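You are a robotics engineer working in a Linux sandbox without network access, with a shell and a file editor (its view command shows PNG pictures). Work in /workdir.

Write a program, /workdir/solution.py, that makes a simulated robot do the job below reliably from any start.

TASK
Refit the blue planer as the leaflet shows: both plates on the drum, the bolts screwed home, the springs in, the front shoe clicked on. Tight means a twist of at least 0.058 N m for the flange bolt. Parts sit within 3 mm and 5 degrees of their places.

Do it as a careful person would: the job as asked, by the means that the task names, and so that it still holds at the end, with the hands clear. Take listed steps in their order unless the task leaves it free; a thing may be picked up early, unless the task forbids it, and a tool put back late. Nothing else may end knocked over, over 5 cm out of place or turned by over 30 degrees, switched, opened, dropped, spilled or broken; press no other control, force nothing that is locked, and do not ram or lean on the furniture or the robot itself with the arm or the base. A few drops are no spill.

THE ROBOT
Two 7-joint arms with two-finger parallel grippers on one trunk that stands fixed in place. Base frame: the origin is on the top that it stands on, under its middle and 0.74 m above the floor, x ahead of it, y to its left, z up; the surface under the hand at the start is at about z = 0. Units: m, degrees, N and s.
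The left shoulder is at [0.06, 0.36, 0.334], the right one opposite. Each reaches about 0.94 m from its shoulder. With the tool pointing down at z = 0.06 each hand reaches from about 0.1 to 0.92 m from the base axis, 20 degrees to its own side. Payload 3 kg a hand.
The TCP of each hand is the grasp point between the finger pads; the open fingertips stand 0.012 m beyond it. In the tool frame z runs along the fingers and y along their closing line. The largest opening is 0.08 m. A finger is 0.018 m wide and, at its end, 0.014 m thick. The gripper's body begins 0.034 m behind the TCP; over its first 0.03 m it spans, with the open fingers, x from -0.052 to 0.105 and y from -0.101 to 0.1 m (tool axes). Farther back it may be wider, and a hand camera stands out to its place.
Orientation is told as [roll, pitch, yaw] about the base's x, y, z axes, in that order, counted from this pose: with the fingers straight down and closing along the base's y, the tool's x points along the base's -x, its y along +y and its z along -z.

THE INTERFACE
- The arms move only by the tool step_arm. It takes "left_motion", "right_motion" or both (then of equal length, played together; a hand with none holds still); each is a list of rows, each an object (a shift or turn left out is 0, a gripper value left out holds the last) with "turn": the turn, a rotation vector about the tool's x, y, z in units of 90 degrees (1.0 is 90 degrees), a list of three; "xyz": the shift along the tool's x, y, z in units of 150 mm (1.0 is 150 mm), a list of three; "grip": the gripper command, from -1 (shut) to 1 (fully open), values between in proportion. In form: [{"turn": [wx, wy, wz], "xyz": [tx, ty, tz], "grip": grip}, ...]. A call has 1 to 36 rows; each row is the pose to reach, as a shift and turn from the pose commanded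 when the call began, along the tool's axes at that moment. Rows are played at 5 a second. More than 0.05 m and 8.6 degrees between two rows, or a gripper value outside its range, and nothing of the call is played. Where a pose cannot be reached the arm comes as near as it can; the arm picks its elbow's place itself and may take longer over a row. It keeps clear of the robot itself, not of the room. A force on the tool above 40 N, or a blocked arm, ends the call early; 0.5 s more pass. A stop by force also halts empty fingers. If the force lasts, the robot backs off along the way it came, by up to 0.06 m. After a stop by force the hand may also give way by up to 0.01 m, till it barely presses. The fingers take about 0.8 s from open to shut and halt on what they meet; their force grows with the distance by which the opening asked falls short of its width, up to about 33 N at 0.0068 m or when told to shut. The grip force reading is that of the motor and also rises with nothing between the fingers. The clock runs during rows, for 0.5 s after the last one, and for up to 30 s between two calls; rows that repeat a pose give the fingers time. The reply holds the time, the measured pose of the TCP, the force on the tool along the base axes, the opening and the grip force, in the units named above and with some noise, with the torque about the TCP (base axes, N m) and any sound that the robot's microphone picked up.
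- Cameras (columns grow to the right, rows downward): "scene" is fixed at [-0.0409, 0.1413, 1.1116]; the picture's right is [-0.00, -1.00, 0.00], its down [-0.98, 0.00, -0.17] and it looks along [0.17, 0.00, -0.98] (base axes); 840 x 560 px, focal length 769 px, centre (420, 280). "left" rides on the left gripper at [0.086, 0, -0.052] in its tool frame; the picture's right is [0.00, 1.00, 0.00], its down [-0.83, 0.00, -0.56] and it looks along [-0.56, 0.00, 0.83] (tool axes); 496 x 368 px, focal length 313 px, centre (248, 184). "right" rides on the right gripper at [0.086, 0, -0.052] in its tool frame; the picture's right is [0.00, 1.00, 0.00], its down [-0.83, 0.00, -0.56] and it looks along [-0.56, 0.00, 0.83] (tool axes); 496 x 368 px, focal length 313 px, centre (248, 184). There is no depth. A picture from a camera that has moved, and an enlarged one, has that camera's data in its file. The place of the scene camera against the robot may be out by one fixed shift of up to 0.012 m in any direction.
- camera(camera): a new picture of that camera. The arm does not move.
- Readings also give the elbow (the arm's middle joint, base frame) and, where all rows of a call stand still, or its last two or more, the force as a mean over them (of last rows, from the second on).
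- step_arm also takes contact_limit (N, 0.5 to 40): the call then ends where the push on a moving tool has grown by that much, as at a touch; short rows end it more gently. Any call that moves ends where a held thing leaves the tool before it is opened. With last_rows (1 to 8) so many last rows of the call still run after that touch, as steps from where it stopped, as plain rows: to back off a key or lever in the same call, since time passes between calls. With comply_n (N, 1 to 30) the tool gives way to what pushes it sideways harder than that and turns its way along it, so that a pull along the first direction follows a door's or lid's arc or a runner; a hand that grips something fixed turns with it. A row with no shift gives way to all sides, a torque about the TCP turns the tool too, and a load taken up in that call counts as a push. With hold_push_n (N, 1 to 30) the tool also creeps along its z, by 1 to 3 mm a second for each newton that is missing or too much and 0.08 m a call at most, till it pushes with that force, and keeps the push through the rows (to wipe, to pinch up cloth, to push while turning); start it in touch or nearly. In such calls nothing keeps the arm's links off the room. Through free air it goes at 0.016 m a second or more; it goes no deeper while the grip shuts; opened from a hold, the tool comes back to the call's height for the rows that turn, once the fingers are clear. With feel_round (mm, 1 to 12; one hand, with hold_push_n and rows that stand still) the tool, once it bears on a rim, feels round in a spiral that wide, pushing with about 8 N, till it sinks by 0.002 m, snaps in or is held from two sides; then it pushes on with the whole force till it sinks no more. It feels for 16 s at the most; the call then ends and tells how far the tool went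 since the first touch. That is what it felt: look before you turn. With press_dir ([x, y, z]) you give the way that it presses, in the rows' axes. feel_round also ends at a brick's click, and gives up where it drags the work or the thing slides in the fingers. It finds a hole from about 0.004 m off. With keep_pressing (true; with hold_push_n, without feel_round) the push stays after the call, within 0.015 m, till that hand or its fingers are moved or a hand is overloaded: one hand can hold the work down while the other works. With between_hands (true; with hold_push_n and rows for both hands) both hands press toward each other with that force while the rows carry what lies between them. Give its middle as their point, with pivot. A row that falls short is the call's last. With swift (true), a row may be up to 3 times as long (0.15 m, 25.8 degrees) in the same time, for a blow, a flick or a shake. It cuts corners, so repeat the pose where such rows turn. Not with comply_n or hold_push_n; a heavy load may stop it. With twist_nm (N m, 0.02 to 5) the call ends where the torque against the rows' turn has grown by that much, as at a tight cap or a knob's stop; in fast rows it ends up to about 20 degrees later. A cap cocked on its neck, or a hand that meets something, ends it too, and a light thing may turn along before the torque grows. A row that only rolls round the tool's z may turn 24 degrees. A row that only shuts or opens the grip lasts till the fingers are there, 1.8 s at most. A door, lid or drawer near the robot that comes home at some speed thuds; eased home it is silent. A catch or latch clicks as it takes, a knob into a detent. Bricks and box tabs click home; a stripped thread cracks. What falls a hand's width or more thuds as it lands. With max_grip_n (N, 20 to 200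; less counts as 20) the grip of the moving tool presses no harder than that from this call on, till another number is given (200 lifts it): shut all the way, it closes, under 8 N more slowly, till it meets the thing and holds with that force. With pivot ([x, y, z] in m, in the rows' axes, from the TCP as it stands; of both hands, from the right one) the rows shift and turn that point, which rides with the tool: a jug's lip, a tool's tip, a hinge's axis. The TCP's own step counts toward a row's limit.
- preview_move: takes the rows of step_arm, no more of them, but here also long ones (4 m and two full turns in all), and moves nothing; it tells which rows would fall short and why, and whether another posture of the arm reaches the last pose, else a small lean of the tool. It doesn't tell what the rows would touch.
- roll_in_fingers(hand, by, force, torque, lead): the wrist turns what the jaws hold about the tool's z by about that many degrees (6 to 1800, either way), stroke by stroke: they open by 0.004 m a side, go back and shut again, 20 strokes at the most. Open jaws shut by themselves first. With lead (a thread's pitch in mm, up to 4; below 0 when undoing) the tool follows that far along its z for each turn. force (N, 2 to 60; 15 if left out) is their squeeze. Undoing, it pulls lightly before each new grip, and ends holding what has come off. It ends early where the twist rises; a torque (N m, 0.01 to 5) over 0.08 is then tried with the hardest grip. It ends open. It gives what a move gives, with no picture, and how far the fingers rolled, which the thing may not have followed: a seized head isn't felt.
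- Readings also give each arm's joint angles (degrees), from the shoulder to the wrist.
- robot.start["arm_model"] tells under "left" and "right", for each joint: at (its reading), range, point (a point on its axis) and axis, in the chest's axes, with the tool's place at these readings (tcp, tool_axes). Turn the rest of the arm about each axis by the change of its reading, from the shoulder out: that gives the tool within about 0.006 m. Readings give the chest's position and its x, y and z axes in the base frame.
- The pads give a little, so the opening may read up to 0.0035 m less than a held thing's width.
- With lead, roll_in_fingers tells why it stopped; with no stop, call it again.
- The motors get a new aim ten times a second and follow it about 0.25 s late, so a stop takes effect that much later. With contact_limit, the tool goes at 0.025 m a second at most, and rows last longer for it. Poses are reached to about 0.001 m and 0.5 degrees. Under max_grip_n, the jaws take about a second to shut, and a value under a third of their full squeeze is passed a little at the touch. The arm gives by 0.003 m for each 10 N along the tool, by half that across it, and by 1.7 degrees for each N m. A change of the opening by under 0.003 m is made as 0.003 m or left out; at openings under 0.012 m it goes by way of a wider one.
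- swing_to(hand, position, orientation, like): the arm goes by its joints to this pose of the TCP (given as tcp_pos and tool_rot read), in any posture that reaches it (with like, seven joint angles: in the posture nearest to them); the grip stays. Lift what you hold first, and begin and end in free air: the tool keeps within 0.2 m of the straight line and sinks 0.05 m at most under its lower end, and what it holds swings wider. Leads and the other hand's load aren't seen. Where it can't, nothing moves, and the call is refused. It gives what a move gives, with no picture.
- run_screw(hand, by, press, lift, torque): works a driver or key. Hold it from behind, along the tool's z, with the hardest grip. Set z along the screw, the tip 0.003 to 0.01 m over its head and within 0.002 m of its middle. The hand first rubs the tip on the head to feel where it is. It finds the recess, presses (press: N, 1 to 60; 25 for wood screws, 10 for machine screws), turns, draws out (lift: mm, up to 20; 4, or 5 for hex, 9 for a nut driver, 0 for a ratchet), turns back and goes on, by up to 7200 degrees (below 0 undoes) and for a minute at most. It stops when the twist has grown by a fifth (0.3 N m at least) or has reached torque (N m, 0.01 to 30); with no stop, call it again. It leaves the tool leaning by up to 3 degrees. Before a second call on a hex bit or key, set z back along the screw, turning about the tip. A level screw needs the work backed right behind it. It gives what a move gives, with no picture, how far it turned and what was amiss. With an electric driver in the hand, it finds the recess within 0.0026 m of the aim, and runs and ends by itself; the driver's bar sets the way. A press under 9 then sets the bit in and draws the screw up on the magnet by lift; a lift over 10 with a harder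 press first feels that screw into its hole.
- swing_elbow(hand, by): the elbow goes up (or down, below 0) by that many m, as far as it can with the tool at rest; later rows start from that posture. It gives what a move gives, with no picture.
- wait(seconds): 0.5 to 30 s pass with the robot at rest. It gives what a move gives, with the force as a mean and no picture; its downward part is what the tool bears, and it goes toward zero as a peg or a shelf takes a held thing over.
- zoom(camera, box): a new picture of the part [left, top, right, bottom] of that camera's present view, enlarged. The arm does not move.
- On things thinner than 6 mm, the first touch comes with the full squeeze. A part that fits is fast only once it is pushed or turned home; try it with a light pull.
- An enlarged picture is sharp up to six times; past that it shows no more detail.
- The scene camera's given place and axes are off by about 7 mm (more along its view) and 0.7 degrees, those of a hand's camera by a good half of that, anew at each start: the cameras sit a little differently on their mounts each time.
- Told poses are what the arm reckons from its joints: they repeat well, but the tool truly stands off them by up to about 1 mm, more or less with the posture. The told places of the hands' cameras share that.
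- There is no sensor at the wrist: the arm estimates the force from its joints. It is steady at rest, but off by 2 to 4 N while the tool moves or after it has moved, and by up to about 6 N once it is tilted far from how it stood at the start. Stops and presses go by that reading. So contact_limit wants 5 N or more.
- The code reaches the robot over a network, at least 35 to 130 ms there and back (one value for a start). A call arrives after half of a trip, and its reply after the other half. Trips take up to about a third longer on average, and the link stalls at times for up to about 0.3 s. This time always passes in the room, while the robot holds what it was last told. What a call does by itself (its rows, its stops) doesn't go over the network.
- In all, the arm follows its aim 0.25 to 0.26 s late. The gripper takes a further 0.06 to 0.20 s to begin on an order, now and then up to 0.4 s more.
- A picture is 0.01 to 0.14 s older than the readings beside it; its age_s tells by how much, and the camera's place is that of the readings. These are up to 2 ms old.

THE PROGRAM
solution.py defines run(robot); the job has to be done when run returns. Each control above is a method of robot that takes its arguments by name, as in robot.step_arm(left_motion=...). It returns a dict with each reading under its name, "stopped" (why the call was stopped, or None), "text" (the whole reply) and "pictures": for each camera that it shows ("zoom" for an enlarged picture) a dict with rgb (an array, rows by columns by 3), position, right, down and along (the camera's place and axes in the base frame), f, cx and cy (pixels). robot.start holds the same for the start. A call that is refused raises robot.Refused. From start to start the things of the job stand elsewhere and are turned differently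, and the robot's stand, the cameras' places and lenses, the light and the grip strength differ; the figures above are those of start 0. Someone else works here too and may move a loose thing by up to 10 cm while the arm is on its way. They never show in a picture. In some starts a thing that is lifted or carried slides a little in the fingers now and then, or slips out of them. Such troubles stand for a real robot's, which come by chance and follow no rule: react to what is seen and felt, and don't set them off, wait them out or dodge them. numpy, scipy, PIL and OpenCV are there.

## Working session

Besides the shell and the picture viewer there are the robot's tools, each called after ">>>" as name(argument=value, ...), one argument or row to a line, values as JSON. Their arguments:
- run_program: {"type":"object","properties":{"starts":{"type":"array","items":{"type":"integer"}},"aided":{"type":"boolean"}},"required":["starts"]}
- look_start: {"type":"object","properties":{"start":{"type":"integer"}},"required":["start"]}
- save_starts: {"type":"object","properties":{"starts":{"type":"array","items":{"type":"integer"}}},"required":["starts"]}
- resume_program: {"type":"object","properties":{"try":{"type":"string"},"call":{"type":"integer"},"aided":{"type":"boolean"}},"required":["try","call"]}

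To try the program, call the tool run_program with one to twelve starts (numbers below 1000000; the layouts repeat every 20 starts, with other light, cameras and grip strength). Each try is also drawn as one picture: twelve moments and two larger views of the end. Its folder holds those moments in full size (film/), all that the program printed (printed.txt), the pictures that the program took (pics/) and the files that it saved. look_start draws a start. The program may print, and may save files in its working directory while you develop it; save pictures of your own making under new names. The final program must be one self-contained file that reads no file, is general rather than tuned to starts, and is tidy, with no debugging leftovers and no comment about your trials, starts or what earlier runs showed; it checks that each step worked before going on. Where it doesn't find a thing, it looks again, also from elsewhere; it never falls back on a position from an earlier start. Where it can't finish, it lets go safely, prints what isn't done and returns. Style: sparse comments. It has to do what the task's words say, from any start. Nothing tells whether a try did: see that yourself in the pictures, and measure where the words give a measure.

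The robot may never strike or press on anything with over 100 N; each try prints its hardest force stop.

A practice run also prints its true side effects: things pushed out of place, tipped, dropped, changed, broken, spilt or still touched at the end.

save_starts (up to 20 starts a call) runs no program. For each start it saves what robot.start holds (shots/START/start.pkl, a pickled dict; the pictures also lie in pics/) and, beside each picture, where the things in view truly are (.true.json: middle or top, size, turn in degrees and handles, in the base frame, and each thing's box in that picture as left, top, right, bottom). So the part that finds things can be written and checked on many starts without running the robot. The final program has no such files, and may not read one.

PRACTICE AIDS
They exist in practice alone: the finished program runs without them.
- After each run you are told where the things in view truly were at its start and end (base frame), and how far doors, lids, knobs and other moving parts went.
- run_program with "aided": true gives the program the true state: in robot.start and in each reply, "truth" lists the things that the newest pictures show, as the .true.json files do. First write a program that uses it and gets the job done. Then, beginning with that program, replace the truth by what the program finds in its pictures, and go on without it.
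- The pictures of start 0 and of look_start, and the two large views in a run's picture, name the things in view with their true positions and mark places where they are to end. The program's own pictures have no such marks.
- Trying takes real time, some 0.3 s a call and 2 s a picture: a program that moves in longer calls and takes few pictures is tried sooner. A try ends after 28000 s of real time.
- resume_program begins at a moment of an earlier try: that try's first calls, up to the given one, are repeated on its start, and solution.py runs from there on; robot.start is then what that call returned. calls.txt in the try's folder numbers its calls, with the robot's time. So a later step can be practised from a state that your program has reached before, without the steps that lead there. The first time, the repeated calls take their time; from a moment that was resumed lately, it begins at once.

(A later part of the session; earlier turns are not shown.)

```bash
cd /workdir && cat src/09_work.py src/11_fit.py
```

```text
# ---------------------------------------------------------------- ways to hold the parts

TIP_PROFILE = np.array([(8.8, 3.6), (7.4, 7.1), (3.8, 8.6)])
HOVER, SPREAD, TIGHT = 32, 23.4, 0.1


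def leaning(tilt, depth):
    """The tool's pose over a part's top, tilted about the closing line, with the fingers reaching this deep."""
    a = math.radians(abs(tilt))
    return at(z=(TIP_PROFILE @ [math.sin(a), math.cos(a)]).max() - depth) @ ry(tilt) @ DOWN @ at(z=-3.4)


def swerve(tool):
    """How far the tool is from pointing down with its camera toward the robot."""
    return math.degrees(math.acos(min(1.0, -tool[2, 2]))) + 0.06 * abs(heading(-tool[:3, 0]))


class Hold:
    """The tool's pose on a part as the fingers meet it, and the part's pose and width in the shut hand."""

    def __init__(self, tool, width, cost, skew=np.eye(4), plain=True):
        self.meets, self.held, self.width, self.cost, self.plain = skew @ tool, inv(tool), width, cost, plain
        self.on_hex, self.least = width == BOLT.width, width - 3.5


def top_holds(kind, skews=((0, 0),), asides=(0, 7, -7, 14, -14), shorts=(0, 1, 2.4), yaws=(0,)):
    """Closing fingers turn a bolt onto its flats and right a spring, so these may be met askew."""
    return [Hold(rz(yaw) @ at(x=aside) @ leaning(tilt, kind.depth - short), kind.width,
                 0.5 * abs(tilt) + abs(roll) + 0.3 * abs(spin) + 30 * abs(aside) / kind.radius + 6 * short,
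                 rz(spin) @ at(z=-3) @ rx(roll) @ at(z=3), not (aside or short and kind.round))
            for yaw, tilt, (roll, spin), aside, short in product(yaws, range(-40, 41, 10), skews, asides, shorts)]


def side_holds(width, z, most):
    """A round part is pinched at this height near the ends of the fingers, from any side."""
    return [Hold(at(z=z) @ ry(tilt) @ DOWN @ at(z=-7.6), width, 30 + tilt ** 2 / 300) for tilt in span(most, 5)]


HOLDS = {
    **{kind: top_holds(kind, yaws=(0, 180)) for kind in PLATES},
    BOLT: top_holds(BOLT, [(0, spin) for spin in span(18, 9)], (0,), (0, 1.5)) + side_holds(14, -6.6, 180),
    SPRING: top_holds(SPRING, [(roll, 0) for roll in span(12, 6)], (0, 2, -2), (0, 1.5)) + side_holds(14, -2.8, 120),
    SHOE: top_holds(SHOE) + [Hold(at(33 * np.sign(tilt), 0, -8.3) @ rx(180) @ leaning(tilt, 7), SHOE.width, 30)
                             for tilt in span(50, 5) if tilt]}


def likenesses(thing, on_hex):
    """Turns of a part that make no difference to a hold."""
    if not thing.kind.round or on_hex:
        return turned(np.eye(4), 360, thing.kind.symmetry)
    ends = [np.eye(4)] + [at(z=-SPRING.height) @ rx(180)] * (thing.kind is SPRING)
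    return [end @ rz(a + heading((thing.pose @ end)[2] if thing.tilt > 3 else (thing.pose @ end)[0] * [1, -1, 1, 1]))
            for end in ends for a in range(0, 360, 15)]


class Grip:
    """A hold on a given part, which is turned by one of its likenesses."""

    def __init__(self, thing, hold, likeness):
        self.thing, self.kind, self.hold, self.likeness = thing, thing.kind, hold, likeness
        self.tool, self.opening, self.reachable = thing.pose @ likeness @ hold.meets, hold.width, None
        self.cost = hold.cost + 0.3 * swerve(self.tool) + 50 * abs(self.tool[2, 1])


def grips(thing, plain=False):
    """The ways to take a part, the least awkward first."""
    found = []
    for on_hex in (False, True):
        holds = [hold for hold in HOLDS[thing.kind] if hold.on_hex == on_hex and (hold.plain or not plain)]
        for likeness in likenesses(thing, on_hex) if holds else ():
            rises = (thing.pose @ likeness)[2] @ np.array([hold.meets for hold in holds])
            found += [Grip(thing, holds[i], likeness) for i in np.flatnonzero((rises[:, 2] < -0.55) & (abs(rises[:, 1]) < 0.5))]
    return sorted(found, key=lambda grip: grip.cost)


def pinches(thing, leans=range(-20, 61, 10)):
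    """Ways to take a narrow part just as it lies; it may turn between the closing fingers."""
    shape, found = thing.kind.shape, []
    points = carry(thing.pose, np.vstack([shape.points, shape.corners]))
    for yaw in range(0, 360, 6):
        frame = at(*thing.middle) @ rz(yaw)
        x, y, z = carry(inv(frame), points).T
        low, high = z[abs(x) < 8].min(), z[abs(x) < 8].max()
        for short in (1, 3, 8.5, 11) if thing.kind.round and high - low > 16 else (1, 3):
            beside = y[z > low + short - 1.1]
            for lean in leans if np.ptp(beside) < 33 else ():
                tool = frame @ at(0, (beside.min() + beside.max()) / 2, low + short) @ leaning(lean, 0)
                hold = Hold(inv(thing.pose) @ tool, np.ptp(beside), 4 * np.ptp(y) + 8 * short)
                hold.least = 2
                found.append(Grip(thing, hold, np.eye(4)))
    return found


class Goals:
    """Poses to bring a part to, on its seat or on the bench, and which holds are known to serve for that."""

    def __init__(self, poses, seated=False):
        self.poses, self.seated = np.reshape(poses, (-1, 4, 4)), seated
        self.served, self.stations = {}, {}


def entries(kind, seat):
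    """The poses in which a part is let go: plates lean to clear the rear sole, bolts stand on their thread."""
    edge = at(0, -kind.width / 2, -kind.height)
    if kind in PLATES:
        return Goals([seat @ edge @ rx(17) @ inv(edge)], True)
    return Goals(turned_on(at(z=BOLT_TRAVEL * (kind is BOLT)) @ seat, 15 if kind.round else 180), True)


def turned_on(T, step):
    return [T @ rz(a) for a in range(0, 360, step)]


def turning(tool, axis, by, step=15):
    """Poses that turn the tool about an upright line through a point."""
    count = max(1, math.ceil(abs(by) / step))
    return [at(*axis) @ rz(by * (i + 1) / count) @ at(*-axis) @ tool for i in range(count)]


# ---------------------------------------------------------------- handling the parts

class Porter(Scout):
    """Takes parts up and sets them down."""

    def __init__(self, robot):
        super().__init__(robot)
        self.taken = None

    def roomy(self, ways, tiers=((7, 2.0), (5.5, 1.0), (4, 0.2))):
        """The grips that leave the hand room, the roomiest first, one for each way of turning the tool."""
        seen = set()
        for (spare, need), grip in product(tiers, sorted(ways, key=lambda grip: grip.cost)):
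            turn = (grip.thing, *grip.tool[:3, :3].round(1).ravel())
            if turn not in seen and has_room(grip.tool, grip.hold.width + spare, need, self.besides(grip.thing)):
                seen.add(turn)
                grip.opening = grip.hold.width + spare
                yield grip

    def settings(self, thing, hold, goals):
        """Tool poses that bring the held part to one of the goals, each with the poses to follow."""
        screws = hold.on_hex and goals.seated
        short = at(z={BOLT: 0 if screws else 1.8, SPRING: 3, SHOE: 2}.get(thing.kind, 7))
        tools = goals.poses @ inv(hold.held)
        tools = tools[tools[:, 2, 2] < (-0.55 if goals.seated else -0.25)]
        for tool in sorted(tools, key=lambda T: swerve(rz(-30 * screws) @ T)):
            then = [tool] + (turning(tool, (tool @ hold.held)[:3, 3], -60) if screws else [])
            if (all(has_room(short @ T, hold.width + 4, 0.5, self.besides(thing)) for T in then)
                    and self.can_reach(at(z=HOVER) @ tool, then)):
                yield tool, then

    def serves(self, grip, goals):
        key = grip.hold.held.tobytes()
        if key not in goals.served:
            goals.served[key] = any(self.settings(grip.thing, grip.hold, goals))
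        return goals.served[key]

    def within_reach(self, grip):
        if grip.reachable is None:
            grip.reachable = self.can_reach(at(z=HOVER) @ grip.tool, [grip.tool])
        return grip.reachable

    def holds(self, hold):
        return hold.least < self.hand.opening < hold.width + 1.5

    def pick(self, grip):
        hand, thing = self.hand, grip.thing
        before = Thing(thing.kind, thing.pose)
        self.look_again(thing)
        moved = at(*thing.middle - before.middle) if thing.kind.round else thing.pose @ inv(before.pose)
        tool = moved @ grip.tool
        hand.move(at(z=thing.kind.depth + 8) @ tool, speed=60, opening=grip.opening)
        if hand.feel(tool, 6, 20) and hand.tool[2, 3] - tool[2, 3] > 2:
            raise Trouble(f'the fingers met something on their way to the {thing.kind.name}')
        hand.grip(0)
        if not self.holds(grip.hold):
            raise Trouble(f'the {thing.kind.name} was not gripped')
        self.things.remove(thing)
        self.taken = tool
        hand.move(at(z=HOVER) @ hand.aim, speed=40)

    def in_hand(self, grip, held):
        """The part's pose in the fingers, where it may have slid from the pose last known."""
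        hand, kind = self.hand, grip.kind
        if not self.holds(grip.hold):
            raise Trouble(f'the {kind.name} has left the fingers')
        held = held @ inv(grip.likeness)
        view = hand.look(carry(hand.tool @ held, kind.shape.corners), 8)
        held, self.note = between_fingers(kind, view, held)
        return held @ grip.likeness

    def present(self, grip, hold, goals):
        """Bring the held part over one of the goals, and give that."""
        tool, then = next(self.settings(grip.thing, hold, goals), (None, None))
        if tool is None:
            raise NoWay(f'the {grip.kind.name} cannot be set down')
        hanging = tool[2, 3] - carry(tool @ hold.held, grip.kind.shape.corners)[:, 2].min()
        self.travel(at(z=HOVER + 10 * (grip.kind is SHOE)) @ tool, then, hanging=hanging)
        return tool @ hold.held

    def let_go(self, kind):
        hand, self.taken = self.hand, None
        hand.grip(hand.opening + 5)
        hand.move(hand.aim @ at(z=-HOVER) if kind in PLATES else at(z=HOVER) @ hand.aim, speed=50)

    def set_down(self, grip, goals):
        hand = self.hand
        tool = self.present(grip, grip.hold, goals) @ inv(grip.hold.held)
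        hand.move(at(z=10) @ tool, speed=60)
        hand.feel(tool, 5.5, 10)
        self.let_go(grip.kind)

    def insert(self, grip, goals):
        """Set the held part on its seat and let go of it; a bolt that is held by its head is started on its thread."""
        hand, kind, hold = self.hand, grip.kind, grip.hold
        clear, short = {BOLT: (9, 2.5), SPRING: (12, 5), SHOE: (30, 5)}.get(kind, (11, 8))
        for _ in range(4):
            part = self.present(grip, hold, goals)
            expected, hold = hold, Hold(inv(self.in_hand(grip, hold.held)), hold.width, 0)
            if gap(hold.held, expected.held)[1] > 6:
                continue
            self.register(Thing(kind, hand.tool @ hold.held))
            tool = part @ inv(hold.held)
            hand.move(at(z=clear) @ tool, speed=60)
            hand.feel(at(z=-2) @ tool, 5.5, 10)
            if hand.tool[2, 3] - tool[2, 3] > short and kind not in PLATES:
                hand.feel_round(3)
            if hand.tool[2, 3] - tool[2, 3] < short:
                if hold.on_hex and swerve(tool) < 15:
                    hand.move(at(z=-1) @ hand.aim)
                    hand.play(turning(hand.aim, part[:3, 3], -60, 7.5))
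                return self.let_go(kind)
        raise Trouble(f'the {kind.name} did not go in')

    def bring(self, ways, goals):
        """Carry a part to one of the goals by the first of these grips that will do; False if none does."""
        for grip in islice((g for g in ways if self.serves(g, goals) and self.within_reach(g)), 12):
            if self.approach(grip.tool, [], grip.opening + 14 * grip.kind.round):
                self.pick(grip)
                (self.insert if goals.seated else self.set_down)(grip, goals)
                return True
        return False

    def approach(self, tool, then, opening):
        """Go to a place just over the tool's pose; False if there is no way to."""
        with suppress(NoWay):
            self.travel(at(z=HOVER) @ tool, [tool, *then], opening)
            return True
        return False

    def recover(self):
        """Put back what is held, draw the hand up and forget where the loose parts were."""
        hand, taken, self.taken = self.hand, self.taken, None
        with suppress(Trouble, self.robot.Refused):
            hand.aim = hand.tool
            if taken is not None and hand.opening > 2:
                hand.move(at(z=HOVER) @ hand.aim, speed=50)
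                self.travel(at(z=HOVER) @ taken)
                hand.feel(taken, 6, 20)
            hand.grip(max(hand.opening, 12) + 4)
            hand.move(at(z=HOVER) @ hand.aim, speed=50)
        self.forget()


# ---------------------------------------------------------------- the job

def in_place(thing, seat, beside, above, turn):
    """Whether a part is within these mm and degrees of a seat."""
    kind = thing.kind
    off = thing.middle - carry(seat, kind.middle)
    yaw = (heading(thing.pose[:3, 0]) + kind.symmetry / 2) % kind.symmetry - kind.symmetry / 2
    return np.hypot(*off[:2]) < beside and off[2] < above and thing.tilt < turn and (kind.round or abs(yaw) < turn)


class Fitter(Shifter):
    """Brings the parts to their seats and makes them fast."""

    def fetch(self, kind, seat):
        goals = entries(kind, seat)
        for _ in range(12):
            things = self.seek(kind)
            if self.bring(self.roomy(grip for thing in things for grip in grips(thing)), goals):
                return
            self.shift(things, goals)
        raise NoWay(f'the {kind.name} cannot be got at')

    def screw(self, bolt, seat):
        """Turn a started bolt home, a sixth of a turn at a time; True if it came tight."""
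        hand, top = self.hand, min(bolt.pose[2, 3], seat[2, 3] + BOLT_TRAVEL)

        def tool(yaw, top):
            return at(*seat[:2, 3], max(top, seat[2, 3])) @ rz(yaw) @ leaning(0, BOLT.depth)

        for start in (30, -150):
            stroke = [tool(start - a, 0) for a in (0, 30, 60)]
            if self.can_reach(at(z=HOVER) @ stroke[0], stroke):
                break
        yaw = start - (start + 5 - heading(bolt.pose[:3, 0])) % 60 + 5
        self.travel(tool(yaw, top + 12), stroke, 16)
        if hand.feel(tool(yaw, top), 6, 15) and hand.tool[2, 3] > tool(yaw, top + 2)[2, 3]:
            raise Trouble('the fingers met something on their way to the bolt')
        for _ in range(38):
            by = max(10, yaw - start + 60)
            tight = hand.roll(by, TIGHT)
            if tight:
                break
            yaw, top = yaw - by + 60, top - by / 360
            hand.play(turning(hand.aim, seat[:3, 3], 40, 20) + [tool(yaw, top)] * 2, 16)
        hand.move(at(z=HOVER) @ hand.aim, speed=50)
        return tight

    def click(self, seat):
        """Press the shoe down with the fingertips, a little harder each time; True if it was heard to take."""
        hand = self.hand
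        tools = [seat @ rz(yaw) @ leaning(0, 0) for yaw in (0, 180, 90, -90)]
        if not any(self.can_reach(at(z=HOVER) @ T, [T]) and self.approach(T, [], 12) for T in tools):
            raise NoWay('the shoe cannot be pressed')
        hand.move(at(z=8 - HOVER) @ hand.aim, speed=60)
        hand.feel(at(z=-10) @ hand.aim, 6, 10)
        for _ in range(9):
            hand.play([at(z=-1.3) @ hand.aim] * 2)
            heard = 'snap' in hand.text or 'click' in hand.text
            if heard or hand.stopped:
                break
        hand.move(at(z=HOVER + 10) @ hand.aim, speed=50)
        return heard

    def fasten(self, thing, seat):
        """Make a part that lies on its seat fast; the part as it is then seen, if it is home."""
        kind = thing.kind
        if kind is BOLT and in_place(thing, seat, 2.5, 8, 14):
            thing = self.screw(thing, seat) and self.inspect(kind, seat)
        elif kind is SHOE and in_place(thing, seat, 2.5, 5, 5):
            thing = self.click(seat) and self.inspect(kind, seat)
        elif kind in (BOLT, SHOE):
            return None
        return thing if thing and in_place(thing, seat, *((2, 4.5, 8) if kind is SPRING else (1.6, 1.5, 3))) else None

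    def fit_part(self, kind, seat):
        sides = ['left', 'right'] if kind in (SPRING, SHOE) else ['right', 'left']
        for attempt in range(4):
            try:
                self.bring_out(sides[0])
                thing = self.inspect(kind, seat) if attempt else None
                if thing is None:
                    self.fetch(kind, seat)
                    thing = self.inspect(kind, seat)
                thing = thing and self.fasten(thing, seat)
                if not thing:
                    raise Trouble(f'the {kind.name} is not home')
                thing.seated = True
                return self.things.append(thing)
            except (Trouble, self.robot.Refused) as trouble:
                print(f'Trying again: {trouble}.')
                self.recover()
                if isinstance(trouble, NoWay):
                    sides.reverse()
        raise Trouble(f'the {kind.name} could not be fitted')


def run(robot):
    fitter = Fitter(robot)
    for kind, seat in SEATS:
        try:
            fitter.fit_part(kind, seat)
        except Trouble as trouble:
            print(trouble)
    fitter.hand.move(raised(fitter.hand.aim, SWING_HEIGHT))
```

```bash
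cd /workdir && cat src/10_shift.py src/05_hand.py
```

```text
# ---------------------------------------------------------------- parts that lie awkwardly

# Tilts at which a part stays on the bench, each with the tilts from which it falls there.
STANDS = {SETTING: {0: (0, 15, -15)}, CLAMP: {0: (0, 15, -15)}, BOLT: {67: (67, 78), 102: (102, 118)},
          SPRING: {0: (0, 16), 90: (90,)}, SHOE: {0: (0,), 56: (56, 78), 180: (180,)}}


def rocking(shoe):
    """The poses of a leaning shoe, high side at +y, as it turns up about the tips of its pegs."""
    T, pegs = shoe.pose @ rz(180 * (shoe.pose[2, 1] < 0)), at(z=-SHOE.height)
    return [T @ pegs @ rx(-a) @ inv(pegs) for a in np.linspace(-4, heading(T[2, 2:0:-1]), 16)]


def on_the_bench(thing, T, spot):
    """The part turned as in T, with its middle over the spot and its foot on the bench."""
    copy = Thing(thing.kind, T, real=thing)
    copy.pose = at(*(spot - copy.middle)[:2], BENCH - copy.corners[:, 2].min()) @ T
    return copy


class Shifter(Porter):
    """Gets a part into a place and a pose from which it can be taken to its seat."""

    def handy(self, ways, goals=None):
        """Whether one of these grips could be taken with ease, and would then serve for the goals."""
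        ways = (grip for grip in ways
                if has_room(at(z=1) @ grip.tool, grip.hold.width + 7, 3.5, self.besides(grip.thing))
                and (goals is None or self.serves(grip, goals)))
        return any(map(self.within_reach, islice(ways, 20)))

    def distances(self, thing, shift=(0, 0, 0)):
        """How far a part would be from each thing round it after this shift."""
        points = carry(thing.pose, thing.kind.shape.points[::2]) + shift
        return np.r_[outside(points, FIXTURES).max(0).min(0),
                     [t.kind.shape.distance(carry(inv(t.pose), points)).min() for t in self.besides(thing)]]

    @lru_cache(2)
    def open_places(self, hand):
        """Places on the bench, first those where the hand can lean the most ways."""
        def ways(spot):
            tools = [at(*spot + 25 * UP) @ rz(yaw) @ ry(lean) @ DOWN for yaw in range(0, 360, 60) for lean in (-28, 45)]
            return sum(has_room(T, 30, 1) and self.can_reach(at(z=HOVER) @ T, [T]) for T in tools)

        spots = box(range(-260, 181, 70), range(-250, 501, 70), (BENCH,))
        spots = [spot for spot in spots[self.on_bench(spots)] if floors(spot, 45).max() == BENCH]
        return sorted(spots, key=lambda spot: -ways(spot))

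    def clearings(self, thing):
        """Open places with room for this part, well apart."""
        taken = []
        for spot in self.open_places(self.hand):
            if (all(np.linalg.norm(spot - other) > 110 for other in taken) and all(
                    np.linalg.norm(spot - t.middle) > thing.kind.radius + t.kind.radius + 25 for t in self.besides(thing))):
                taken.append(spot)
                yield spot

    def stations(self, thing, spot, goals):
        """The goals at a spot on the bench from which a part can go on to further goals."""
        kind, poses = thing.kind, []
        if tuple(spot) not in goals.stations:
            for (rest, tilts), yaw in product(STANDS[kind].items(), range(0, 360, 30)):
                if self.handy(grips(on_the_bench(thing, rz(yaw) @ ry(rest), spot), True), goals):
                    for tilt in tilts:
                        T = on_the_bench(thing, rz(yaw) @ ry(tilt), spot).pose
                        poses += turned_on(T, 360 if kind in PLATES else 180)
            goals.stations[tuple(spot)] = Goals(poses)
        return goals.stations[tuple(spot)]

    def lay(self, thing, seat):
        """Set a part down on the open bench so that it takes the fewest further grips to its seat."""
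        ways = list(self.roomy(grips(thing)))
        if any(map(self.within_reach, ways)):
            for steps, spot in product((1, 2), islice(self.clearings(thing), 3)):
                goals = seat
                for _ in range(steps):
                    goals = self.stations(thing, spot, goals)
                if self.bring(ways, goals):
                    return spot
        return None

    def move_out(self, thing, _):
        """Take a part out of a tight corner as it lies."""
        ways = list(self.roomy(grips(thing) if thing.kind is SHOE else pinches(thing)))
        for spot in islice(self.clearings(thing), 3) if any(map(self.within_reach, ways)) else ():
            if np.linalg.norm((spot - thing.middle)[:2]) > 30:
                poses = [on_the_bench(thing, rz(yaw) @ thing.pose, spot).pose for yaw in range(0, 360, 30)]
                if self.bring(ways, Goals(poses)):
                    return spot
        return None

    def standing(self, shoe, shift):
        """The shoe once shifted and rocked up on the open bench, or None if it has no room there."""
        T = rocking(shoe)[-1]
        copy = on_the_bench(shoe, at(*T[:3, 3]) @ rz(heading(T[:3, 0])), T[:3, 3] + shift)
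        return copy if self.distances(copy)[1:].min() > 3 else None

    def shifts(self, thing):
        """Straight free ways along which a part can slide, the shortest first, and the part at their ends."""
        kind, foot = thing.kind, thing.corners[:, 2].min()
        now = self.distances(thing).clip(None, 2.5) - 0.3
        steps = span(63, 12 if kind is SHOE else 5)
        for shift in sorted(box(steps, steps, (0,)), key=np.linalg.norm)[1:]:
            end = thing.middle + shift
            if (self.on_bench(end[None])[0] and (kind is SHOE or floors(end, -4).max() == floors(end, 4).max())
                    and all((self.distances(thing, share * shift) > now).all() for share in (1, 0.5, 0.25, 0.75))):
                sunk = at(*shift[:2], min(0.0, floors(end).max() - foot)) @ thing.pose
                copy = self.standing(thing, shift) if kind is SHOE else Thing(kind, sunk, real=thing)
                if copy:
                    yield shift, copy

    def presses(self, thing, tools, opening, path):
        """Those tool poses from which the hand has room and reach for a path of shifts."""
        for need, tool in product((3, 1), sorted(tools, key=swerve)):
            poses = [at(*shift) @ tool for shift in path]
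            if (all(has_room(T, opening, need, self.besides(thing)) for T in poses)
                    and self.can_reach(at(z=HOVER) @ poses[0], poses)):
                yield poses

    def drag(self, thing, goals):
        """Slide a part under the fingertips, or under one of them, to where it can be gripped."""
        hand, kind = self.hand, thing.kind
        top = np.r_[thing.middle[:2], thing.corners[:, 2].max()]
        tips = [(0, (0, 6, -6, 10, -10)), (76, (45, -45))]
        if kind is SHOE:
            top, opening = (carry(rocking(thing)[1], (0, 29, 0)), 0) if thing.tilt > 20 else (thing.pose[:3, 3], SPREAD)
            tips = [(opening, (0,))]
        tips = [(opening, [poses[0] for poses in self.presses(thing, [
            at(*top) @ rz(yaw) @ at(y=aside) @ leaning(tilt, 0)
            for yaw, aside, tilt in product(range(0, 360, 15), asides, range(-30, 46, 15))], opening, [np.zeros(3)])])
            for opening, asides in tips]
        for shift, copy in islice(self.shifts(thing), 200 * any(tools for _, tools in tips)):
            if self.handy(grips(copy, True) if kind is SHOE else pinches(copy, (-20, 0, 30))):
                back = 4 * unit(shift)
                for opening, tools in tips:
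                    for poses in islice(self.presses(thing, tools, opening, [-back, shift / 2, shift]), 3):
                        if self.approach(poses[0], poses[1:], opening):
                            self.look_again(thing)
                            hand.move(at(z=4) @ poses[0], speed=40)
                            hand.feel(at(z=-3) @ poses[0], 6, 10)
                            way = shift + 0.75 * back
                            if kind is SHOE:
                                hand.wipe(way)
                            else:
                                hand.play(polyline(hand.aim, [at(*T, -1.5) @ hand.aim for T in ((0, 0), way[:2])], 2, 3))
                            return thing.middle + shift
        return None

    def rock(self, shoe, goals):
        """Stand a leaning shoe on its pegs: one fingertip leads its high side down till both bear on it."""
        hand, copy = self.hand, self.standing(shoe, np.zeros(3))
        if not copy or not self.handy(grips(copy, True)):
            return None
        turns = rocking(shoe)
        path = [carry(T, (0, 26, 0)) - carry(turns[-1], (0, 26, 0)) for T in turns]
        tools = [turns[-1] @ rz(yaw) @ leaning(tilt, 0) for yaw, tilt in product((0, 180), range(-30, 31, 10))]
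        for poses in islice(self.presses(shoe, tools, SPREAD, path), 3):
            if self.approach(poses[0], poses[-1:], SPREAD):
                self.look_again(shoe)
                hand.move(at(z=3) @ poses[0], speed=40)
                hand.play(poses + poses[-1:])
                hand.feel(at(z=-8) @ hand.aim, 6, 10)
                return copy.middle
        return None

    def shift(self, things, goals):
        """Improve matters for one of the parts, and find it again."""
        for thing in things:
            leans = thing.kind is SHOE and 20 < thing.tilt < 70
            for way in [self.lay] + [self.rock] * leans + [self.move_out] + [self.drag] * (thing.kind is not SHOE or thing.tilt < 70):
                spot = way(thing, goals)
                if spot is not None:
                    self.hand.move(at(z=5) @ self.hand.aim, speed=10)
                    self.hand.move(at(z=HOVER) @ self.hand.aim, speed=50)
                    self.things = self.besides(thing)
                    return self.scan(spot)
        raise NoWay(f'there is no way to grip the {things[0].kind.name}')


# ---------------------------------------------------------------- one arm and its camera

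class Hand:
    """Poses are in the base frame at first, and in the planer's frame once that is found."""

    def __init__(self, robot, side):
        self.robot, self.side = robot, side
        self.linkage = Linkage(robot.start, side)
        picture = robot.start['pictures'][side]
        self.f, self.frame = picture['f'], np.array(picture['rgb'].shape[1::-1], float)
        self.mount, self.told_mount, self.offsets, self.calibrated = MOUNT, MOUNT, [], False
        self.bias = np.zeros(3)
        self.read(robot.start)
        self.aim = self.tool

    def rebase(self, planer):
        self.linkage.base, self.tool, self.aim = (inv(planer) @ T for T in (self.linkage.base, self.tool, self.aim))

    def read(self, reply):
        side, told = self.side, np.eye(4)
        told[:3, :3] = Rotation.from_euler('xyz', reply[side + '_tool_rot'], degrees=True).as_matrix()
        told[:3, 3] = np.array(reply[side + '_tcp_pos']) * 1000
        self.tool = at(*-self.bias) @ self.linkage.base @ told @ DOWN
        self.q = np.array(reply[side + '_joint angles'], float)
        self.opening, self.squeeze = reply[side + '_opening'] * 1000, reply[side + '_grip_force']
        self.force = np.array(reply[side + '_ft_force'], float)
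        self.stopped, self.text = reply['stopped'], reply['text']

    def rows(self, path, opening=None):
        grip = {} if opening is None else {'grip': float(np.clip(opening / 40 - 1, -1, 1))}
        steps = [untwist(inv(self.aim) @ T) for T in path]
        return {self.side + '_motion': [{'xyz': (v[:3] / 150).tolist(), 'turn': (v[3:] / 90).tolist(), **grip}
                                        for v in steps]}

    def play(self, path, opening=None, **options):
        """Run through the poses; True unless the call was stopped."""
        for i in range(0, len(path), 36):
            part = path[i:i + 36]
            self.read(self.robot.step_arm(**self.rows(part, opening), **options))
            self.aim = self.tool if self.stopped or 'hold_push_n' in options else part[-1]
            if self.stopped:
                return False
        return True

    def reaches(self, vias):
        return self.side + ' hand would fall short' not in self.robot.preview_move(**self.rows(vias))

    def has_posture(self, goal):
        reply = self.robot.preview_move(**self.rows([goal]))
        return self.side + ' hand would fall short' not in reply or 'another posture' in reply['text']

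    def move(self, *vias, speed=150, opening=None):
        """Straight through free air, made good once if the arm ends off the goal."""
        goal = vias[-1]
        for _ in range(2):
            if not self.play(polyline(self.aim, vias, speed / 5, 7.5) + [goal], opening):
                raise Trouble(f'the {self.side} arm was stopped: {self.stopped}')
            length, turn = gap(self.tool, goal)
            if length < 1.5 and turn < 0.8:
                return
            self.aim, vias = self.tool, [goal]
        if length > 4 or turn > 2:
            raise Trouble(f'the {self.side} arm fell short')

    def feel(self, goal, limit=6, speed=12):
        """Slowly toward the goal; True if something was touched on the way."""
        return not self.play(polyline(self.aim, [goal], speed / 5, 3) + [goal], contact_limit=limit)

    def feel_round(self, reach):
        """Press down lightly and feel round for a hole."""
        self.play([self.aim] * 2, hold_push_n=5, feel_round=reach, press_dir=(-self.aim[2, :3]).tolist())

    def wipe(self, shift):
        """Move across while pressing down lightly."""
        self.play(polyline(self.aim, [at(*shift) @ self.aim], 2, 3), hold_push_n=6, press_dir=(-self.aim[2, :3]).tolist())

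    def grip(self, opening):
        self.play([self.aim] * 2, opening)

    def roll(self, by, torque):
        """One stroke on a screw's head; True if the torque was reached."""
        self.read(self.robot.roll_in_fingers(hand=self.side, by=by, force=15, torque=torque, lead=1))
        self.aim = self.tool
        return 'torque asked' in (self.stopped or '')

    def swing(self, q):
        goal = self.linkage.frames(q)[2]
        told = inv(self.linkage.base) @ goal @ DOWN
        turn = Rotation.from_matrix(told[:3, :3]).as_euler('xyz', degrees=True)
        self.read(self.robot.swing_to(hand=self.side, position=(told[:3, 3] / 1000).tolist(),
                                      orientation=turn.tolist(), like=q.tolist()))
        self.aim = self.tool
        if self.stopped:
            raise Trouble(f'the {self.side} arm was stopped: {self.stopped}')

    def swings(self, *postures):
        with suppress(self.robot.Refused):
            for q in postures:
                self.swing(q)
            return True
        return False

    def look(self, points=None, margin=0.0):
        """A picture, enlarged to the given points and a margin round them."""
        if points is None:
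            picture = self.robot.camera(camera=self.side)['pictures'][self.side]
        else:
            seen = carry(inv(self.tool @ self.mount), np.atleast_2d(points))
            depth = seen[:, 2:].clip(30)
            uv = self.frame / 2 + self.f * seen[:, :2] / depth
            low, high = (uv - margin * self.f / depth).min(0), (uv + margin * self.f / depth).max(0)
            half = self.frame / 2 * np.clip(((high - low) / self.frame).max(), 1 / 6, 1)
            middle = np.clip((low + high) / 2, half, self.frame - half)
            window = np.r_[middle - half, middle + half].round().astype(int).tolist()
            picture = self.robot.zoom(camera=self.side, box=window)['pictures']['zoom']
        told = self.linkage.base @ pose([picture[k] for k in ('right', 'down', 'along')], picture['position'])
        if not self.calibrated:
            self.offsets.append((inv(self.tool @ MOUNT) @ told)[2, 3])
            self.told_mount = MOUNT @ at(z=np.mean(self.offsets))
        view = View(picture, self, told, self.opening)
        if self.calibrated:
            # A picture's pose is steadier than the tool's reading.
            self.bias += 0.5 * (self.tool - view.tool)[:3, 3]
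            self.aim = self.tool = view.tool
        return view


def facing(target, distance, yaw, pitch=34.25):
    """The tool's pose whose camera looks at the target; the default pitch looks straight down."""
    turn = rz(yaw) @ ry(pitch) @ DOWN @ MOUNT
    turn[:3, 3] = target - distance * turn[:3, 2]
    return turn @ inv(MOUNT)
```

```bash
cd /workdir && for f in dev/build.sh dev/rec.py dev/trace.py dev/noscrew.py dev/drops.py dev/x5.py dev/sum.sh dev/t5.py dev/ds.py dev/t6.py dev/off.py dev/fake.py; do echo "### $f"; cat $f; done
```

```text
### dev/build.sh
#!/bin/bash
# build.sh [extra files...] : concatenates src/*.py (+ extras) into solution.py ; lib.py = src only
cd /workdir; cat src/*.py > dev/lib.py; cat src/*.py "$@" > solution.py
### dev/rec.py


import pickle as _pk, time as _time, sys as _sys
_VIEWS = []
_TRUTH = [None]
_look = Hand.look
def _rec_look(self, *a, **k):
    v = _look(self, *a, **k)
    f, tags = _sys._getframe(1), []
    while f and len(tags) < 4:
        tags.append(f.f_code.co_name); f = f.f_back
    _VIEWS.append(dict(side=self.side, tool=v.tool, told=v.told, told_mount=self.told_mount, read=self.tool, aim=self.aim, base=self.linkage.base, calibrated=self.calibrated, opening=v.opening, mount=self.mount, tag='<'.join(tags), note=_NOTE[0], q=self.q, truth=_TRUTH[0]))
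    _pk.dump(_VIEWS, open('views.pkl', 'wb'))
    return v
_NOTE = [None]
Hand.look = _rec_look
_read = Hand.read
def _rec_read(self, reply):
    _read(self, reply)
    if reply.get('truth'): _TRUTH[0] = reply['truth']
Hand.read = _rec_read
np.set_printoptions(precision=2, suppress=True, linewidth=160)
### dev/trace.py


_CLOCK = [0]
_LOG = open('trace.txt', 'w')
def _say(*a): print('%5.0f' % _CLOCK[0], *a, file=_LOG, flush=True)
_read2 = Hand.read
def _tr_read(self, reply):
    _read2(self, reply); _CLOCK[0] = reply.get('clock', 0)
    heard = [l for l in reply['text'].split('\n') if 'heard' in l.lower()]
    if reply['stopped'] or heard: _say('   stop:', str(reply['stopped']).replace('the force on the tool ','').replace('changed by as much as was asked','touch')[:55], heard or '', 'at', self.tool[:3, 3], 'F', self.force, 'o %.1f' % self.opening)
Hand.read = _tr_read
_NAMES = {'setting plate': 'setting', 'clamp plate': 'clamp', 'bolt': 'bolt', 'spring': 'spring', 'front shoe': 'front shoe'}
def _true(cell, thing):
    ts = [t for t in _TRUTH[0] or [] if _NAMES[thing.kind.name] in t['name']]
    if not ts: return ''
    cs = [carry(cell.hand.linkage.base, np.array(t['centre']) * 1000) for t in ts]
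    k = int(np.argmin([np.linalg.norm(c - thing.middle) for c in cs]))
    return 'err %s tilt %d' % ((thing.middle - cs[k]).round(1), ts[k]['tilt'])
def _show(cell, r):
    if isinstance(r, Thing):
        cell.hand.read(cell.robot.wait(seconds=0.5)) if 0 else None
        return '%s@%s yaw %.0f tilt %.0f %s' % (r.kind.name, r.middle.round(1), heading(r.pose[:3, 0]), r.tilt, _true(cell, r))
    if isinstance(r, Kind): return r.name
    if isinstance(r, Grip): return 'grip %s tool %s o %.1f' % (_show(cell, r.thing), _show(cell, r.tool), r.opening)
    if isinstance(r, np.ndarray): return str(untwist(r @ DOWN if r[2, 2] < 0 else r).round(1) if r.shape == (4, 4) else r.round(1))
    if isinstance(r, (tuple, list)): return '(' + ', '.join(_show(cell, x) for x in r[:4]) + ')'
    if isinstance(r, float): return '%.1f' % r
    return str(r)[:40]
def _wrap(cls, name, args=True):
    f = getattr(cls, name, None)
    if f is None: return
    def g(self, *a, **k):
        t0 = _time.process_time(); _WORTH.clear()
        try: r = f(self, *a, **k)
        except Exception as e:
            _say(name, _show(self, a) if args else '', 'RAISED', type(e).__name__, e, _WORTH[-3:]); raise
        _say(name, _show(self, a) if args else '', '->', _show(self, r), _WORTH[-3:] or '', '[%.0fs]' % (_time.process_time() - t0), getattr(self, 'note', '') if name == 'in_hand' else '')
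        _WORTH.clear()
        return r
    setattr(cls, name, g)
_WORTH = []
_best, _pol = best_of, polish
def polish(*a):
    r = _pol(*a)
    if _sys._getframe(1).f_code.co_name != '<genexpr>': _WORTH.append(round(r[1], 2))
    return r
def best_of(*a):
    r = _best(*a); _WORTH.append(round(r[1], 2)); return r
for _n in ('bring_out', 'scan', 'look_again', 'click', 'nudge', 'recover'): _wrap(Fitter, _n)
for _n in ('examine', 'inspect', 'in_hand', 'insert', 'screw', 'drag', 'rock', 'lay'): _wrap(Fitter, _n, False)
_wrap(Fitter, 'pick')
_rebase = Hand.rebase
def _tr_rebase(self, T):
    if self.calibrated: _say('   rebase', T[:3, 3])
    _rebase(self, T)
Hand.rebase = _tr_rebase
_look3 = Hand.look
def _tr_look(self, *a, **k):
    cam, zoom = self.robot.camera, self.robot.zoom
    class R:
        def __getattr__(s, n):
            def call(**kw):
                r = getattr(robot, n)(**kw)
                if r.get('truth'): _TRUTH[0] = r['truth']
                return r
            return call
    robot, self.robot = self.robot, R()
    try: return _look3(self, *a, **k)
    finally: self.robot = robot
Hand.look = _tr_look
_swing = Hand.swing
def _tr_swing(self, q):
    _say('   swing', self.side, q.round()); _swing(self, q)
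Hand.swing = _tr_swing
_SNAPS = []
def _snap(cell, tag):
    hands = {s: {k: v for k, v in vars(h).items() if k not in ('robot', 'linkage')} | {'linkage': dict(vars(h.linkage))} for s, h in cell.hands.items()}
    things = [(t.kind.name, t.pose, t.seated) for t in cell.things]
    _SNAPS.append(dict(tag=tag, clock=_CLOCK[0], hands=hands, things=things, parked=set(cell.parked), side=cell.hand and cell.hand.side))
    _pk.dump(_SNAPS, open('snaps.pkl', 'wb'))
def _snapped(name):
    f = getattr(Fitter, name, None)
    if f is None: return
    def g(self, *a, **k):
        if self.hand: self.hand.read(self.robot.wait(seconds=0.5)); _snap(self, name + ' ' + _show(self, a))
        return f(self, *a, **k)
    setattr(Fitter, name, g)
for _n in ('fetch', 'screw'): _snapped(_n)
def _restore(robot, s):
    kinds = {k.name: k for k in (SETTING, CLAMP, BOLT, SPRING, SHOE)}
    init = Hand.__init__
    def fake(self, robot, side):
        vars(self).update(s['hands'][side]); self.robot = robot
        self.linkage = Linkage.__new__(Linkage); vars(self.linkage).update(s['hands'][side]['linkage'])
    Hand.__init__ = fake
    c = Fitter(robot); Hand.__init__ = init
    c.parked, c.hand = s['parked'], c.hands[s['side']]
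    for n, T, seated in s['things']:
        c.things.append(Thing(kinds[n], T)); c.things[-1].seated = seated
    return c
_print = print
def print(*a, **k):
    if not k: _say('PRINT', *a)
    _print(*a, **k)

def _tr_reaches(self, vias):
    r = self.robot.preview_move(**self.rows(vias))
    ok = self.side + ' hand would fall short' not in r
    if not ok: _say('   preview', len(vias), vias[-1][:3, 3], r['text'][:260].replace('\n', ' '))
    return ok
Hand.reaches = _tr_reaches
### dev/noscrew.py
_fasten = Fitter.fasten
def _quick(self, thing, seat):
    if thing.kind is BOLT: return thing if in_place(thing, seat, 2.5, 8, 14) else None
    return _fasten(self, thing, seat)
Fitter.fasten = _quick
### dev/drops.py


# lets go of a carried part at a random row: _DROP[0] = rows still to carry
_DROP = [None]
_RNG = [None]
_play = Hand.play
def _dropping_play(self, path, opening=None, **options):
    k = _DROP[0]
    if k is None or not _DROP[1].taken is not None or options or opening is not None: return _play(self, path, opening, **options)
    if k >= len(path):
        _DROP[0] -= len(path); return _play(self, path, opening, **options)
    _DROP[0] = None
    part = (path + path[-1:] * 3)[:k + 3]
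    rows = self.rows(part)
    for r in rows[self.side + '_motion'][k:]: r['grip'] = float(np.clip((self.opening + 9) / 40 - 1, -1, 1))
    self.read(self.robot.step_arm(**rows)); self.aim = self.tool
    _say('DROPPED near', path[k][:3, 3])
    self.grip(0)
    self.stopped = 'the held thing left the tool (test)'
    return False
Hand.play = _dropping_play
def _arm_drop(cell, lo=2, hi=22):
    if _RNG[0] is None: _RNG[0] = np.random.default_rng(int(abs(cell.hand.q).sum() * 10) + _SEED)
    _DROP[:] = [int(_RNG[0].integers(lo, hi)), cell]
_SEED = 0
### dev/x5.py
def _truths(c, kind):
    return [(carry(c.hand.linkage.base, np.array(t['centre']) * 1000), t) for t in _TRUTH[0] or [] if _NAMES[kind.name] in t['name']]
def run(robot):
    c = Fitter(robot)
    gone = []
    for kind, seat in SEATS:
        try:
            c.bring_out('left' if kind in (SPRING, SHOE) else 'right')
            things = c.seek(kind)
            _arm_drop(c)
            try:
                if not c.bring(things, entries(kind, seat)):
                    _say('NOWAY'); c.things.remove(things[0]); continue
                _say('NOT DROPPED'); continue
            except Trouble as t:
                _say('trouble', t); _DROP[0] = None
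                if 'left the' not in str(t):
                    if c.taken is None: c.things = [t for t in c.things if t is not things[0]]
                    c.hand.grip(max(c.hand.opening, 10) + 5); c.taken = None; continue
            c.taken = None; c.hand.aim = c.hand.tool
            where = c.hand.tool[:3, 3]
            for spot in ([where[0], where[1], -140], [-150, where[1], -140], [0, -160, -140], [60, where[1], -140]):
                try: c.view(np.array(spot), 130, 380)
                except NoWay: continue
                new = [(p, t) for p, t in _truths(c, kind) if all(np.linalg.norm(p - q) > 5 for q in gone + [o.middle for o in c.things if o.kind is kind])]
                if new: break
            else:
                _say('LANDED', kind.name, 'unseen'); continue
            p, t = new[0]; gone.append(p)
            _say('LANDED', kind.name, p.round(), 'tilt', t['tilt'], 'yaw', t['yaw'], 'foot', t['foot_top_z'], 'from', where.round())
            _NOTE[0] = dict(kind=kind.name, p=p, t=t, known=[(o.kind.name, o.pose) for o in c.things])
            aim = p + _RNG[0].normal(0, 1.5, 3); m = 19 if kind.round else 55
            views = []
            with suppress(NoWay):
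                c.view(aim + [*_RNG[0].uniform(-30, 30, 2), 0], 90, 320)
                for _ in range(3): views.append(c.view(aim, m, unlike=views))
            _NOTE[0] = None
        except (Trouble, robot.Refused) as t:
            _say('TROUBLE', t); _NOTE[0] = None
    c.hand.move(raised(c.hand.aim, SWING_HEIGHT))
### dev/sum.sh
#!/bin/bash
# sum.sh NNN [pattern]: short trace of each start of a run
for d in $(ls -d /workdir/runs/$1_start* | sort -V); do echo "== $(basename $d)"; grep -E "${2:-PRINT|RAISED|None  \[|heard|left the tool}" $d/trace.txt | grep -vE "bring_out|insert  ->|scan \(|pick \(.*-> None|look_again.*-> None" | cut -c1-${3:-200}; done
### dev/t5.py
from ds import *
ims=[]; rng=np.random.default_rng(int(sys.argv[2]) if len(sys.argv)>2 else 0)
for s,n,vs in cases():
    if not odd(n) or not any(k in n['kind'] for k in sys.argv[1].split(',')): continue
    kind=KINDS[n['kind']]; others=[(STATION,np.eye(4),-1)]
    views=vs[1:3]
    spot=n['p']+rng.normal(0,1.5,3); spot[2]=max(floors(spot,6).max()+2,-138)
    length=18 if kind.round else 82
    steps = span(max(4 + 2 * kind.grain, length / 2 - kind.radius / 2 - 20 * (length > 40)), kind.grain)
    t0=time.time()
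    T,w=best_of(kind,views,[at(*spot)@R for R in kind.rests],box(steps,steps,span(14,kind.grain)),others); t1=time.time()
    T2,w2=tumbled(kind,T,views,others)
    a,b=Thing(kind,T),Thing(kind,T2)
    print('%2s %-7s %s t%3d | %.2f t%3.0f e%s | %.2f t%3.0f e%s  %.0f+%.0fs'%(s,kind.name[:7],n['p'].round(),n['t']['tilt'],w,a.tilt,(a.middle-n['p']).round(),w2,b.tilt,(b.middle-n['p']).round(),t1-t0,time.time()-t1),flush=True)
    if max(w,w2)<1.25:
      for v in views: ims.append(draw(v,[(kind.shape,T2 if w2>w else T,(255,0,0))],2))
if ims: sheet(ims,4,'/workdir/view/%s.png'%sys.argv[1][0],scale=0.38)
### dev/ds.py
from off import *
KINDS={k.name:k for k in (SETTING,CLAMP,BOLT,SPRING,SHOE)}
def cases(runs=None):
    for d in runs or sorted(glob.glob('/workdir/runs/046_start*')):
        groups={}
        for v in load_run(d,shared=False):
            if v.note: groups.setdefault(tuple(v.note['p']),[]).append(v)
        for vs in groups.values():
            if len(vs)>=3: yield d.split('_start')[1],vs[0].note,vs
def odd(n):
    p=n['p']
    home=[(-133,240),(-133,188),(-116,145),(-146,145),(-131,121),(-114,-31),(-152,-31),(-133,-89),(27,0),(-27,0),(0,0),(0,-56)]
    return n['t']['tilt']>3 or min(np.hypot(p[0]-x,p[1]-y) for x,y in home)>4
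### dev/t6.py
# offline planning on the drop dataset: t6.py [kind] 
from fake import *
from ds import cases, odd, KINDS
import sys
class Done(Exception): pass
def simulate(c, thing, seat, log):
    """plan step by step, applying each planned move to the model"""
    kind = thing.kind
    for step in range(5):
        goals = entries(kind, seat); t0 = time.time(); got = {}
        def approach(tool, then, opening):
            f = sys._getframe(1); got.update(name=f.f_code.co_name, tool=tool, loc=dict(f.f_locals)); raise Done
        c.approach = approach
        try: c.bring(c.roomy(grips(thing)), goals); c.shift([thing], goals)
        except NoWay: log.append('NOWAY[%.0f]' % (time.time() - t0)); return False
        except Done: pass
        L, lean = got['loc'], angle(got['tool'][:3, 2], -UP) * np.sign(got['tool'][2, 0])
        if got['name'] == 'bring':
            tool, _ = next(c.settings(thing, L['grip'].hold, L['goals']))
            part = Thing(kind, tool @ L['grip'].hold.held)
            txt = '%+.0f>%+.0f' % (lean, angle(tool[:3, 2], -UP) * np.sign(tool[2, 0]))
            if L['goals'].seated: log.append('seat %s o%.1f[%.0f]' % (txt, L['grip'].opening - L['grip'].hold.width, time.time() - t0)); return True
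            rest = next((r for r, ts in STANDS[kind].items() if any(abs(abs(t) - part.tilt) < 1 for t in ts)), part.tilt)
            z = part.pose[:3, 2]; yaw = heading(z) if 1 < part.tilt < 179 and kind not in PLATES else heading(part.pose[:3, 0])
            new = Thing(kind, on_the_bench(thing, rz(yaw) @ ry(rest), part.middle).pose)
            log.append('%s %s t%d@%d,%d[%.0f]' % ('lay' if L['grip'].hold.least > 2 else 'out w%.0f' % L['grip'].hold.width, txt, part.tilt, *part.middle[:2], time.time() - t0))
        else:
            new = Thing(kind, L['copy'].pose); log.append('%s %s[%.0f]' % (got['name'], L.get('shift', np.zeros(3))[:2], time.time() - t0))
        c.things = [t for t in c.things if t is not thing] + [new]; thing = new
    return False
def put(kind, tilt, yaw, xy):
    t = Thing(kind, rz(yaw) @ (rx(42) if tilt == 42 else ry(tilt)))
    p = np.array([*xy, 0.])
    t.pose = at(*(p - t.middle)[:2], floors(p).max() - t.corners[:, 2].min()) @ t.pose
    return t
def trial(n, kind, tilt, yaw, xy):
    k = [i for i, (q, s) in enumerate(SEATS) if q is kind][-1]
    for side in (['left', 'right'] if kind in (SPRING, SHOE) else ['right', 'left']):
        c = cell_for(n, side, cls=Fitter); thing = put(kind, tilt, yaw, xy)
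        c.things = [thing] + [Thing(q, s) for q, s in SEATS[:k]] + [Thing(SHOE, at(-133, -89, -111.2))] * (kind is not SHOE and xy != (-130, -57))
        log = []; ok = simulate(c, thing, SEATS[k][1], log)
        print('%2d %-6s t%3d y%4d %-12s %-5s' % (n, kind.name[-6:], tilt, yaw, xy, side), ' | '.join(log), flush=True)
        if ok: return True
if __name__ == '__main__':
    rng = np.random.default_rng(int(sys.argv[2]) if len(sys.argv) > 2 else 0)
    T = dict(bolt=[(BOLT, t, xy) for t, xy in ((180, (-184, 80)), (180, (-119, 64)), (102, (-107, 15)), (180, (-140, 15)), (180, (-225, 149)), (67, (56, -169)), (102, (-96, 92)), (102, (-130, 60)), (102, (-190, 150)), (67, (-120, 170)))],
             spring=[(SPRING, t, xy) for t, xy in ((90, (-72, -47)), (90, (-195, -17)), (90, (-18, -297)), (90, (148, -60)), (90, (221, -214)), (90, (-112, 56)), (0, (-78, -45)), (0, (-67, -41)), (90, (-37, -259)), (0, (-130, -57)), (90, (-130, -57)))],
             other=[(SHOE, 180, (-119, -182)), (SHOE, 180, (-30, -170)), (SHOE, 56, (-119, -182)), (SHOE, 42, (-119, -182)), (SETTING, 0, (-18, 54)), (CLAMP, 0, (-135, 50)), (SETTING, 0, (-190, 200)), (CLAMP, 0, (-20, 100))])
    for kind, tilt, xy in T[sys.argv[1]]:
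        trial(int(rng.integers(20)), kind, tilt, int(rng.integers(360)) if xy != (-130, -57) else 0, xy)
### dev/off.py
import sys; sys.path.insert(0,'/workdir/dev')
from lib import *
import lib, pickle, glob, json, time, os
from PIL import Image, ImageDraw
np.set_printoptions(precision=2, suppress=True, linewidth=160)
class FakeHand:
    def __init__(s, side): s.side, s.mount, s.told_mount = side, MOUNT, MOUNT
def load_run(d, shared=True):
    meta = pickle.load(open(d + '/views.pkl', 'rb'))
    fs = [f for f in sorted(glob.glob(d + '/pics/*.png'), key=lambda f: int(os.path.basename(f).split('_')[0])) if not os.path.basename(f).startswith('000_') and 'scene' not in f]
    hands = {s: FakeHand(s) for s in ('left', 'right')}
    out = []
    for m, f in zip(meta, fs):
        pic = json.load(open(f[:-4] + '.json')); pic['rgb'] = np.array(Image.open(f).convert('RGB'))
        h = hands[m['side']] if shared else FakeHand(m['side'])
        h.mount, h.told_mount, h.planer, h.base = m['mount'], m.get('told_mount', MOUNT), m.get('planer'), m.get('base')
        v = View(pic, h, m.get('told', m['tool'] @ MOUNT), m['opening']); v.tag, v.file, v.meta, v.note = m['tag'], f, m, m.get('note')
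        out.append(v)
    return out
def draw(v, items, k=1, text=None):
    im = cv2.resize(v.rgb, None, fx=k, fy=k, interpolation=cv2.INTER_CUBIC)
    for shape, T, col in items:
        _, uv, _, _ = v.edges(shape, inv(v.camera) @ T, v.fingers() if shape not in getattr(lib,'PADS',{}).values() else [])
        for u in (uv + 0.5) * k - 0.5: cv2.circle(im, (int(round(u[0])), int(round(u[1]))), 0 if k < 2 else 1, col, -1)
    if text: cv2.putText(im, text, (4, 14), 0, 0.45, (255, 255, 0), 1)
    return im
def sheet(ims, cols, out='/workdir/view/a.png', scale=1.0):
    ims = [cv2.resize(i, None, fx=scale, fy=scale, interpolation=cv2.INTER_AREA) if scale != 1 else i for i in ims]
    h, w = max(i.shape[0] for i in ims), max(i.shape[1] for i in ims)
    S = np.zeros((h * -(-len(ims) // cols), w * cols, 3), np.uint8)
    for j, i in enumerate(ims): S[j // cols * h:j // cols * h + i.shape[0], j % cols * w:j % cols * w + i.shape[1]] = i
    Image.fromarray(S).save(out)
### dev/fake.py
from off import *
LAY={0:(144,200),1:(244,200),2:(194,250),3:(244,350),4:(194,250),5:(194,250),6:(244,200),7:(244,200),8:(244,250),9:(244,100),10:(194,200),11:(244,150),12:(194,150),13:(244,300),14:(144,150),15:(244,250),16:(244,100),17:(144,200),18:(244,300),19:(244,100)}
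class FR:
    Refused=RuntimeError
    def __init__(s,n): s.start=pickle.load(open(f'/workdir/shots/{n}/start.pkl','rb'))
def cell_for(n, side, xy=None, cls=None):
    c=(cls or Cell)(FR(n)); x0,y0=xy or LAY[n]
    for h in c.hands.values():
        h.rebase(at(x0+133,y0-240,152)); h.q=PARKING[2 if h.side!=side else 0]; h.aim=h.tool=h.linkage.frames(h.q)[2]
    c.hand=c.hands[side]
    return c
def why(c,q):
    linkage=c.hand.linkage
    column, arm, hand = linkage.balls(q)
    other = next(h for h in c.hands.values() if h is not c.hand)
    others = np.vstack(other.linkage.balls(other.q))
    moving = np.vstack([arm, hand]); local = np.c_[carry(inv(linkage.base), moving[:, :3]), moving[:, 3]]
    free = np.linalg.norm(outside(arm, np.vstack([FIXTURES, KEEP_OUT])).clip(0), axis=0) - arm[:, 3:]
    return dict(q=q.round(),slack=round(linkage.slack(q)),free=round(free.min()),others=round(apart(moving,others)),post=round(apart(local,MAST)),foot=round(over(local,MAST_FOOT)),own=round(apart(moving[7:],column)))
```

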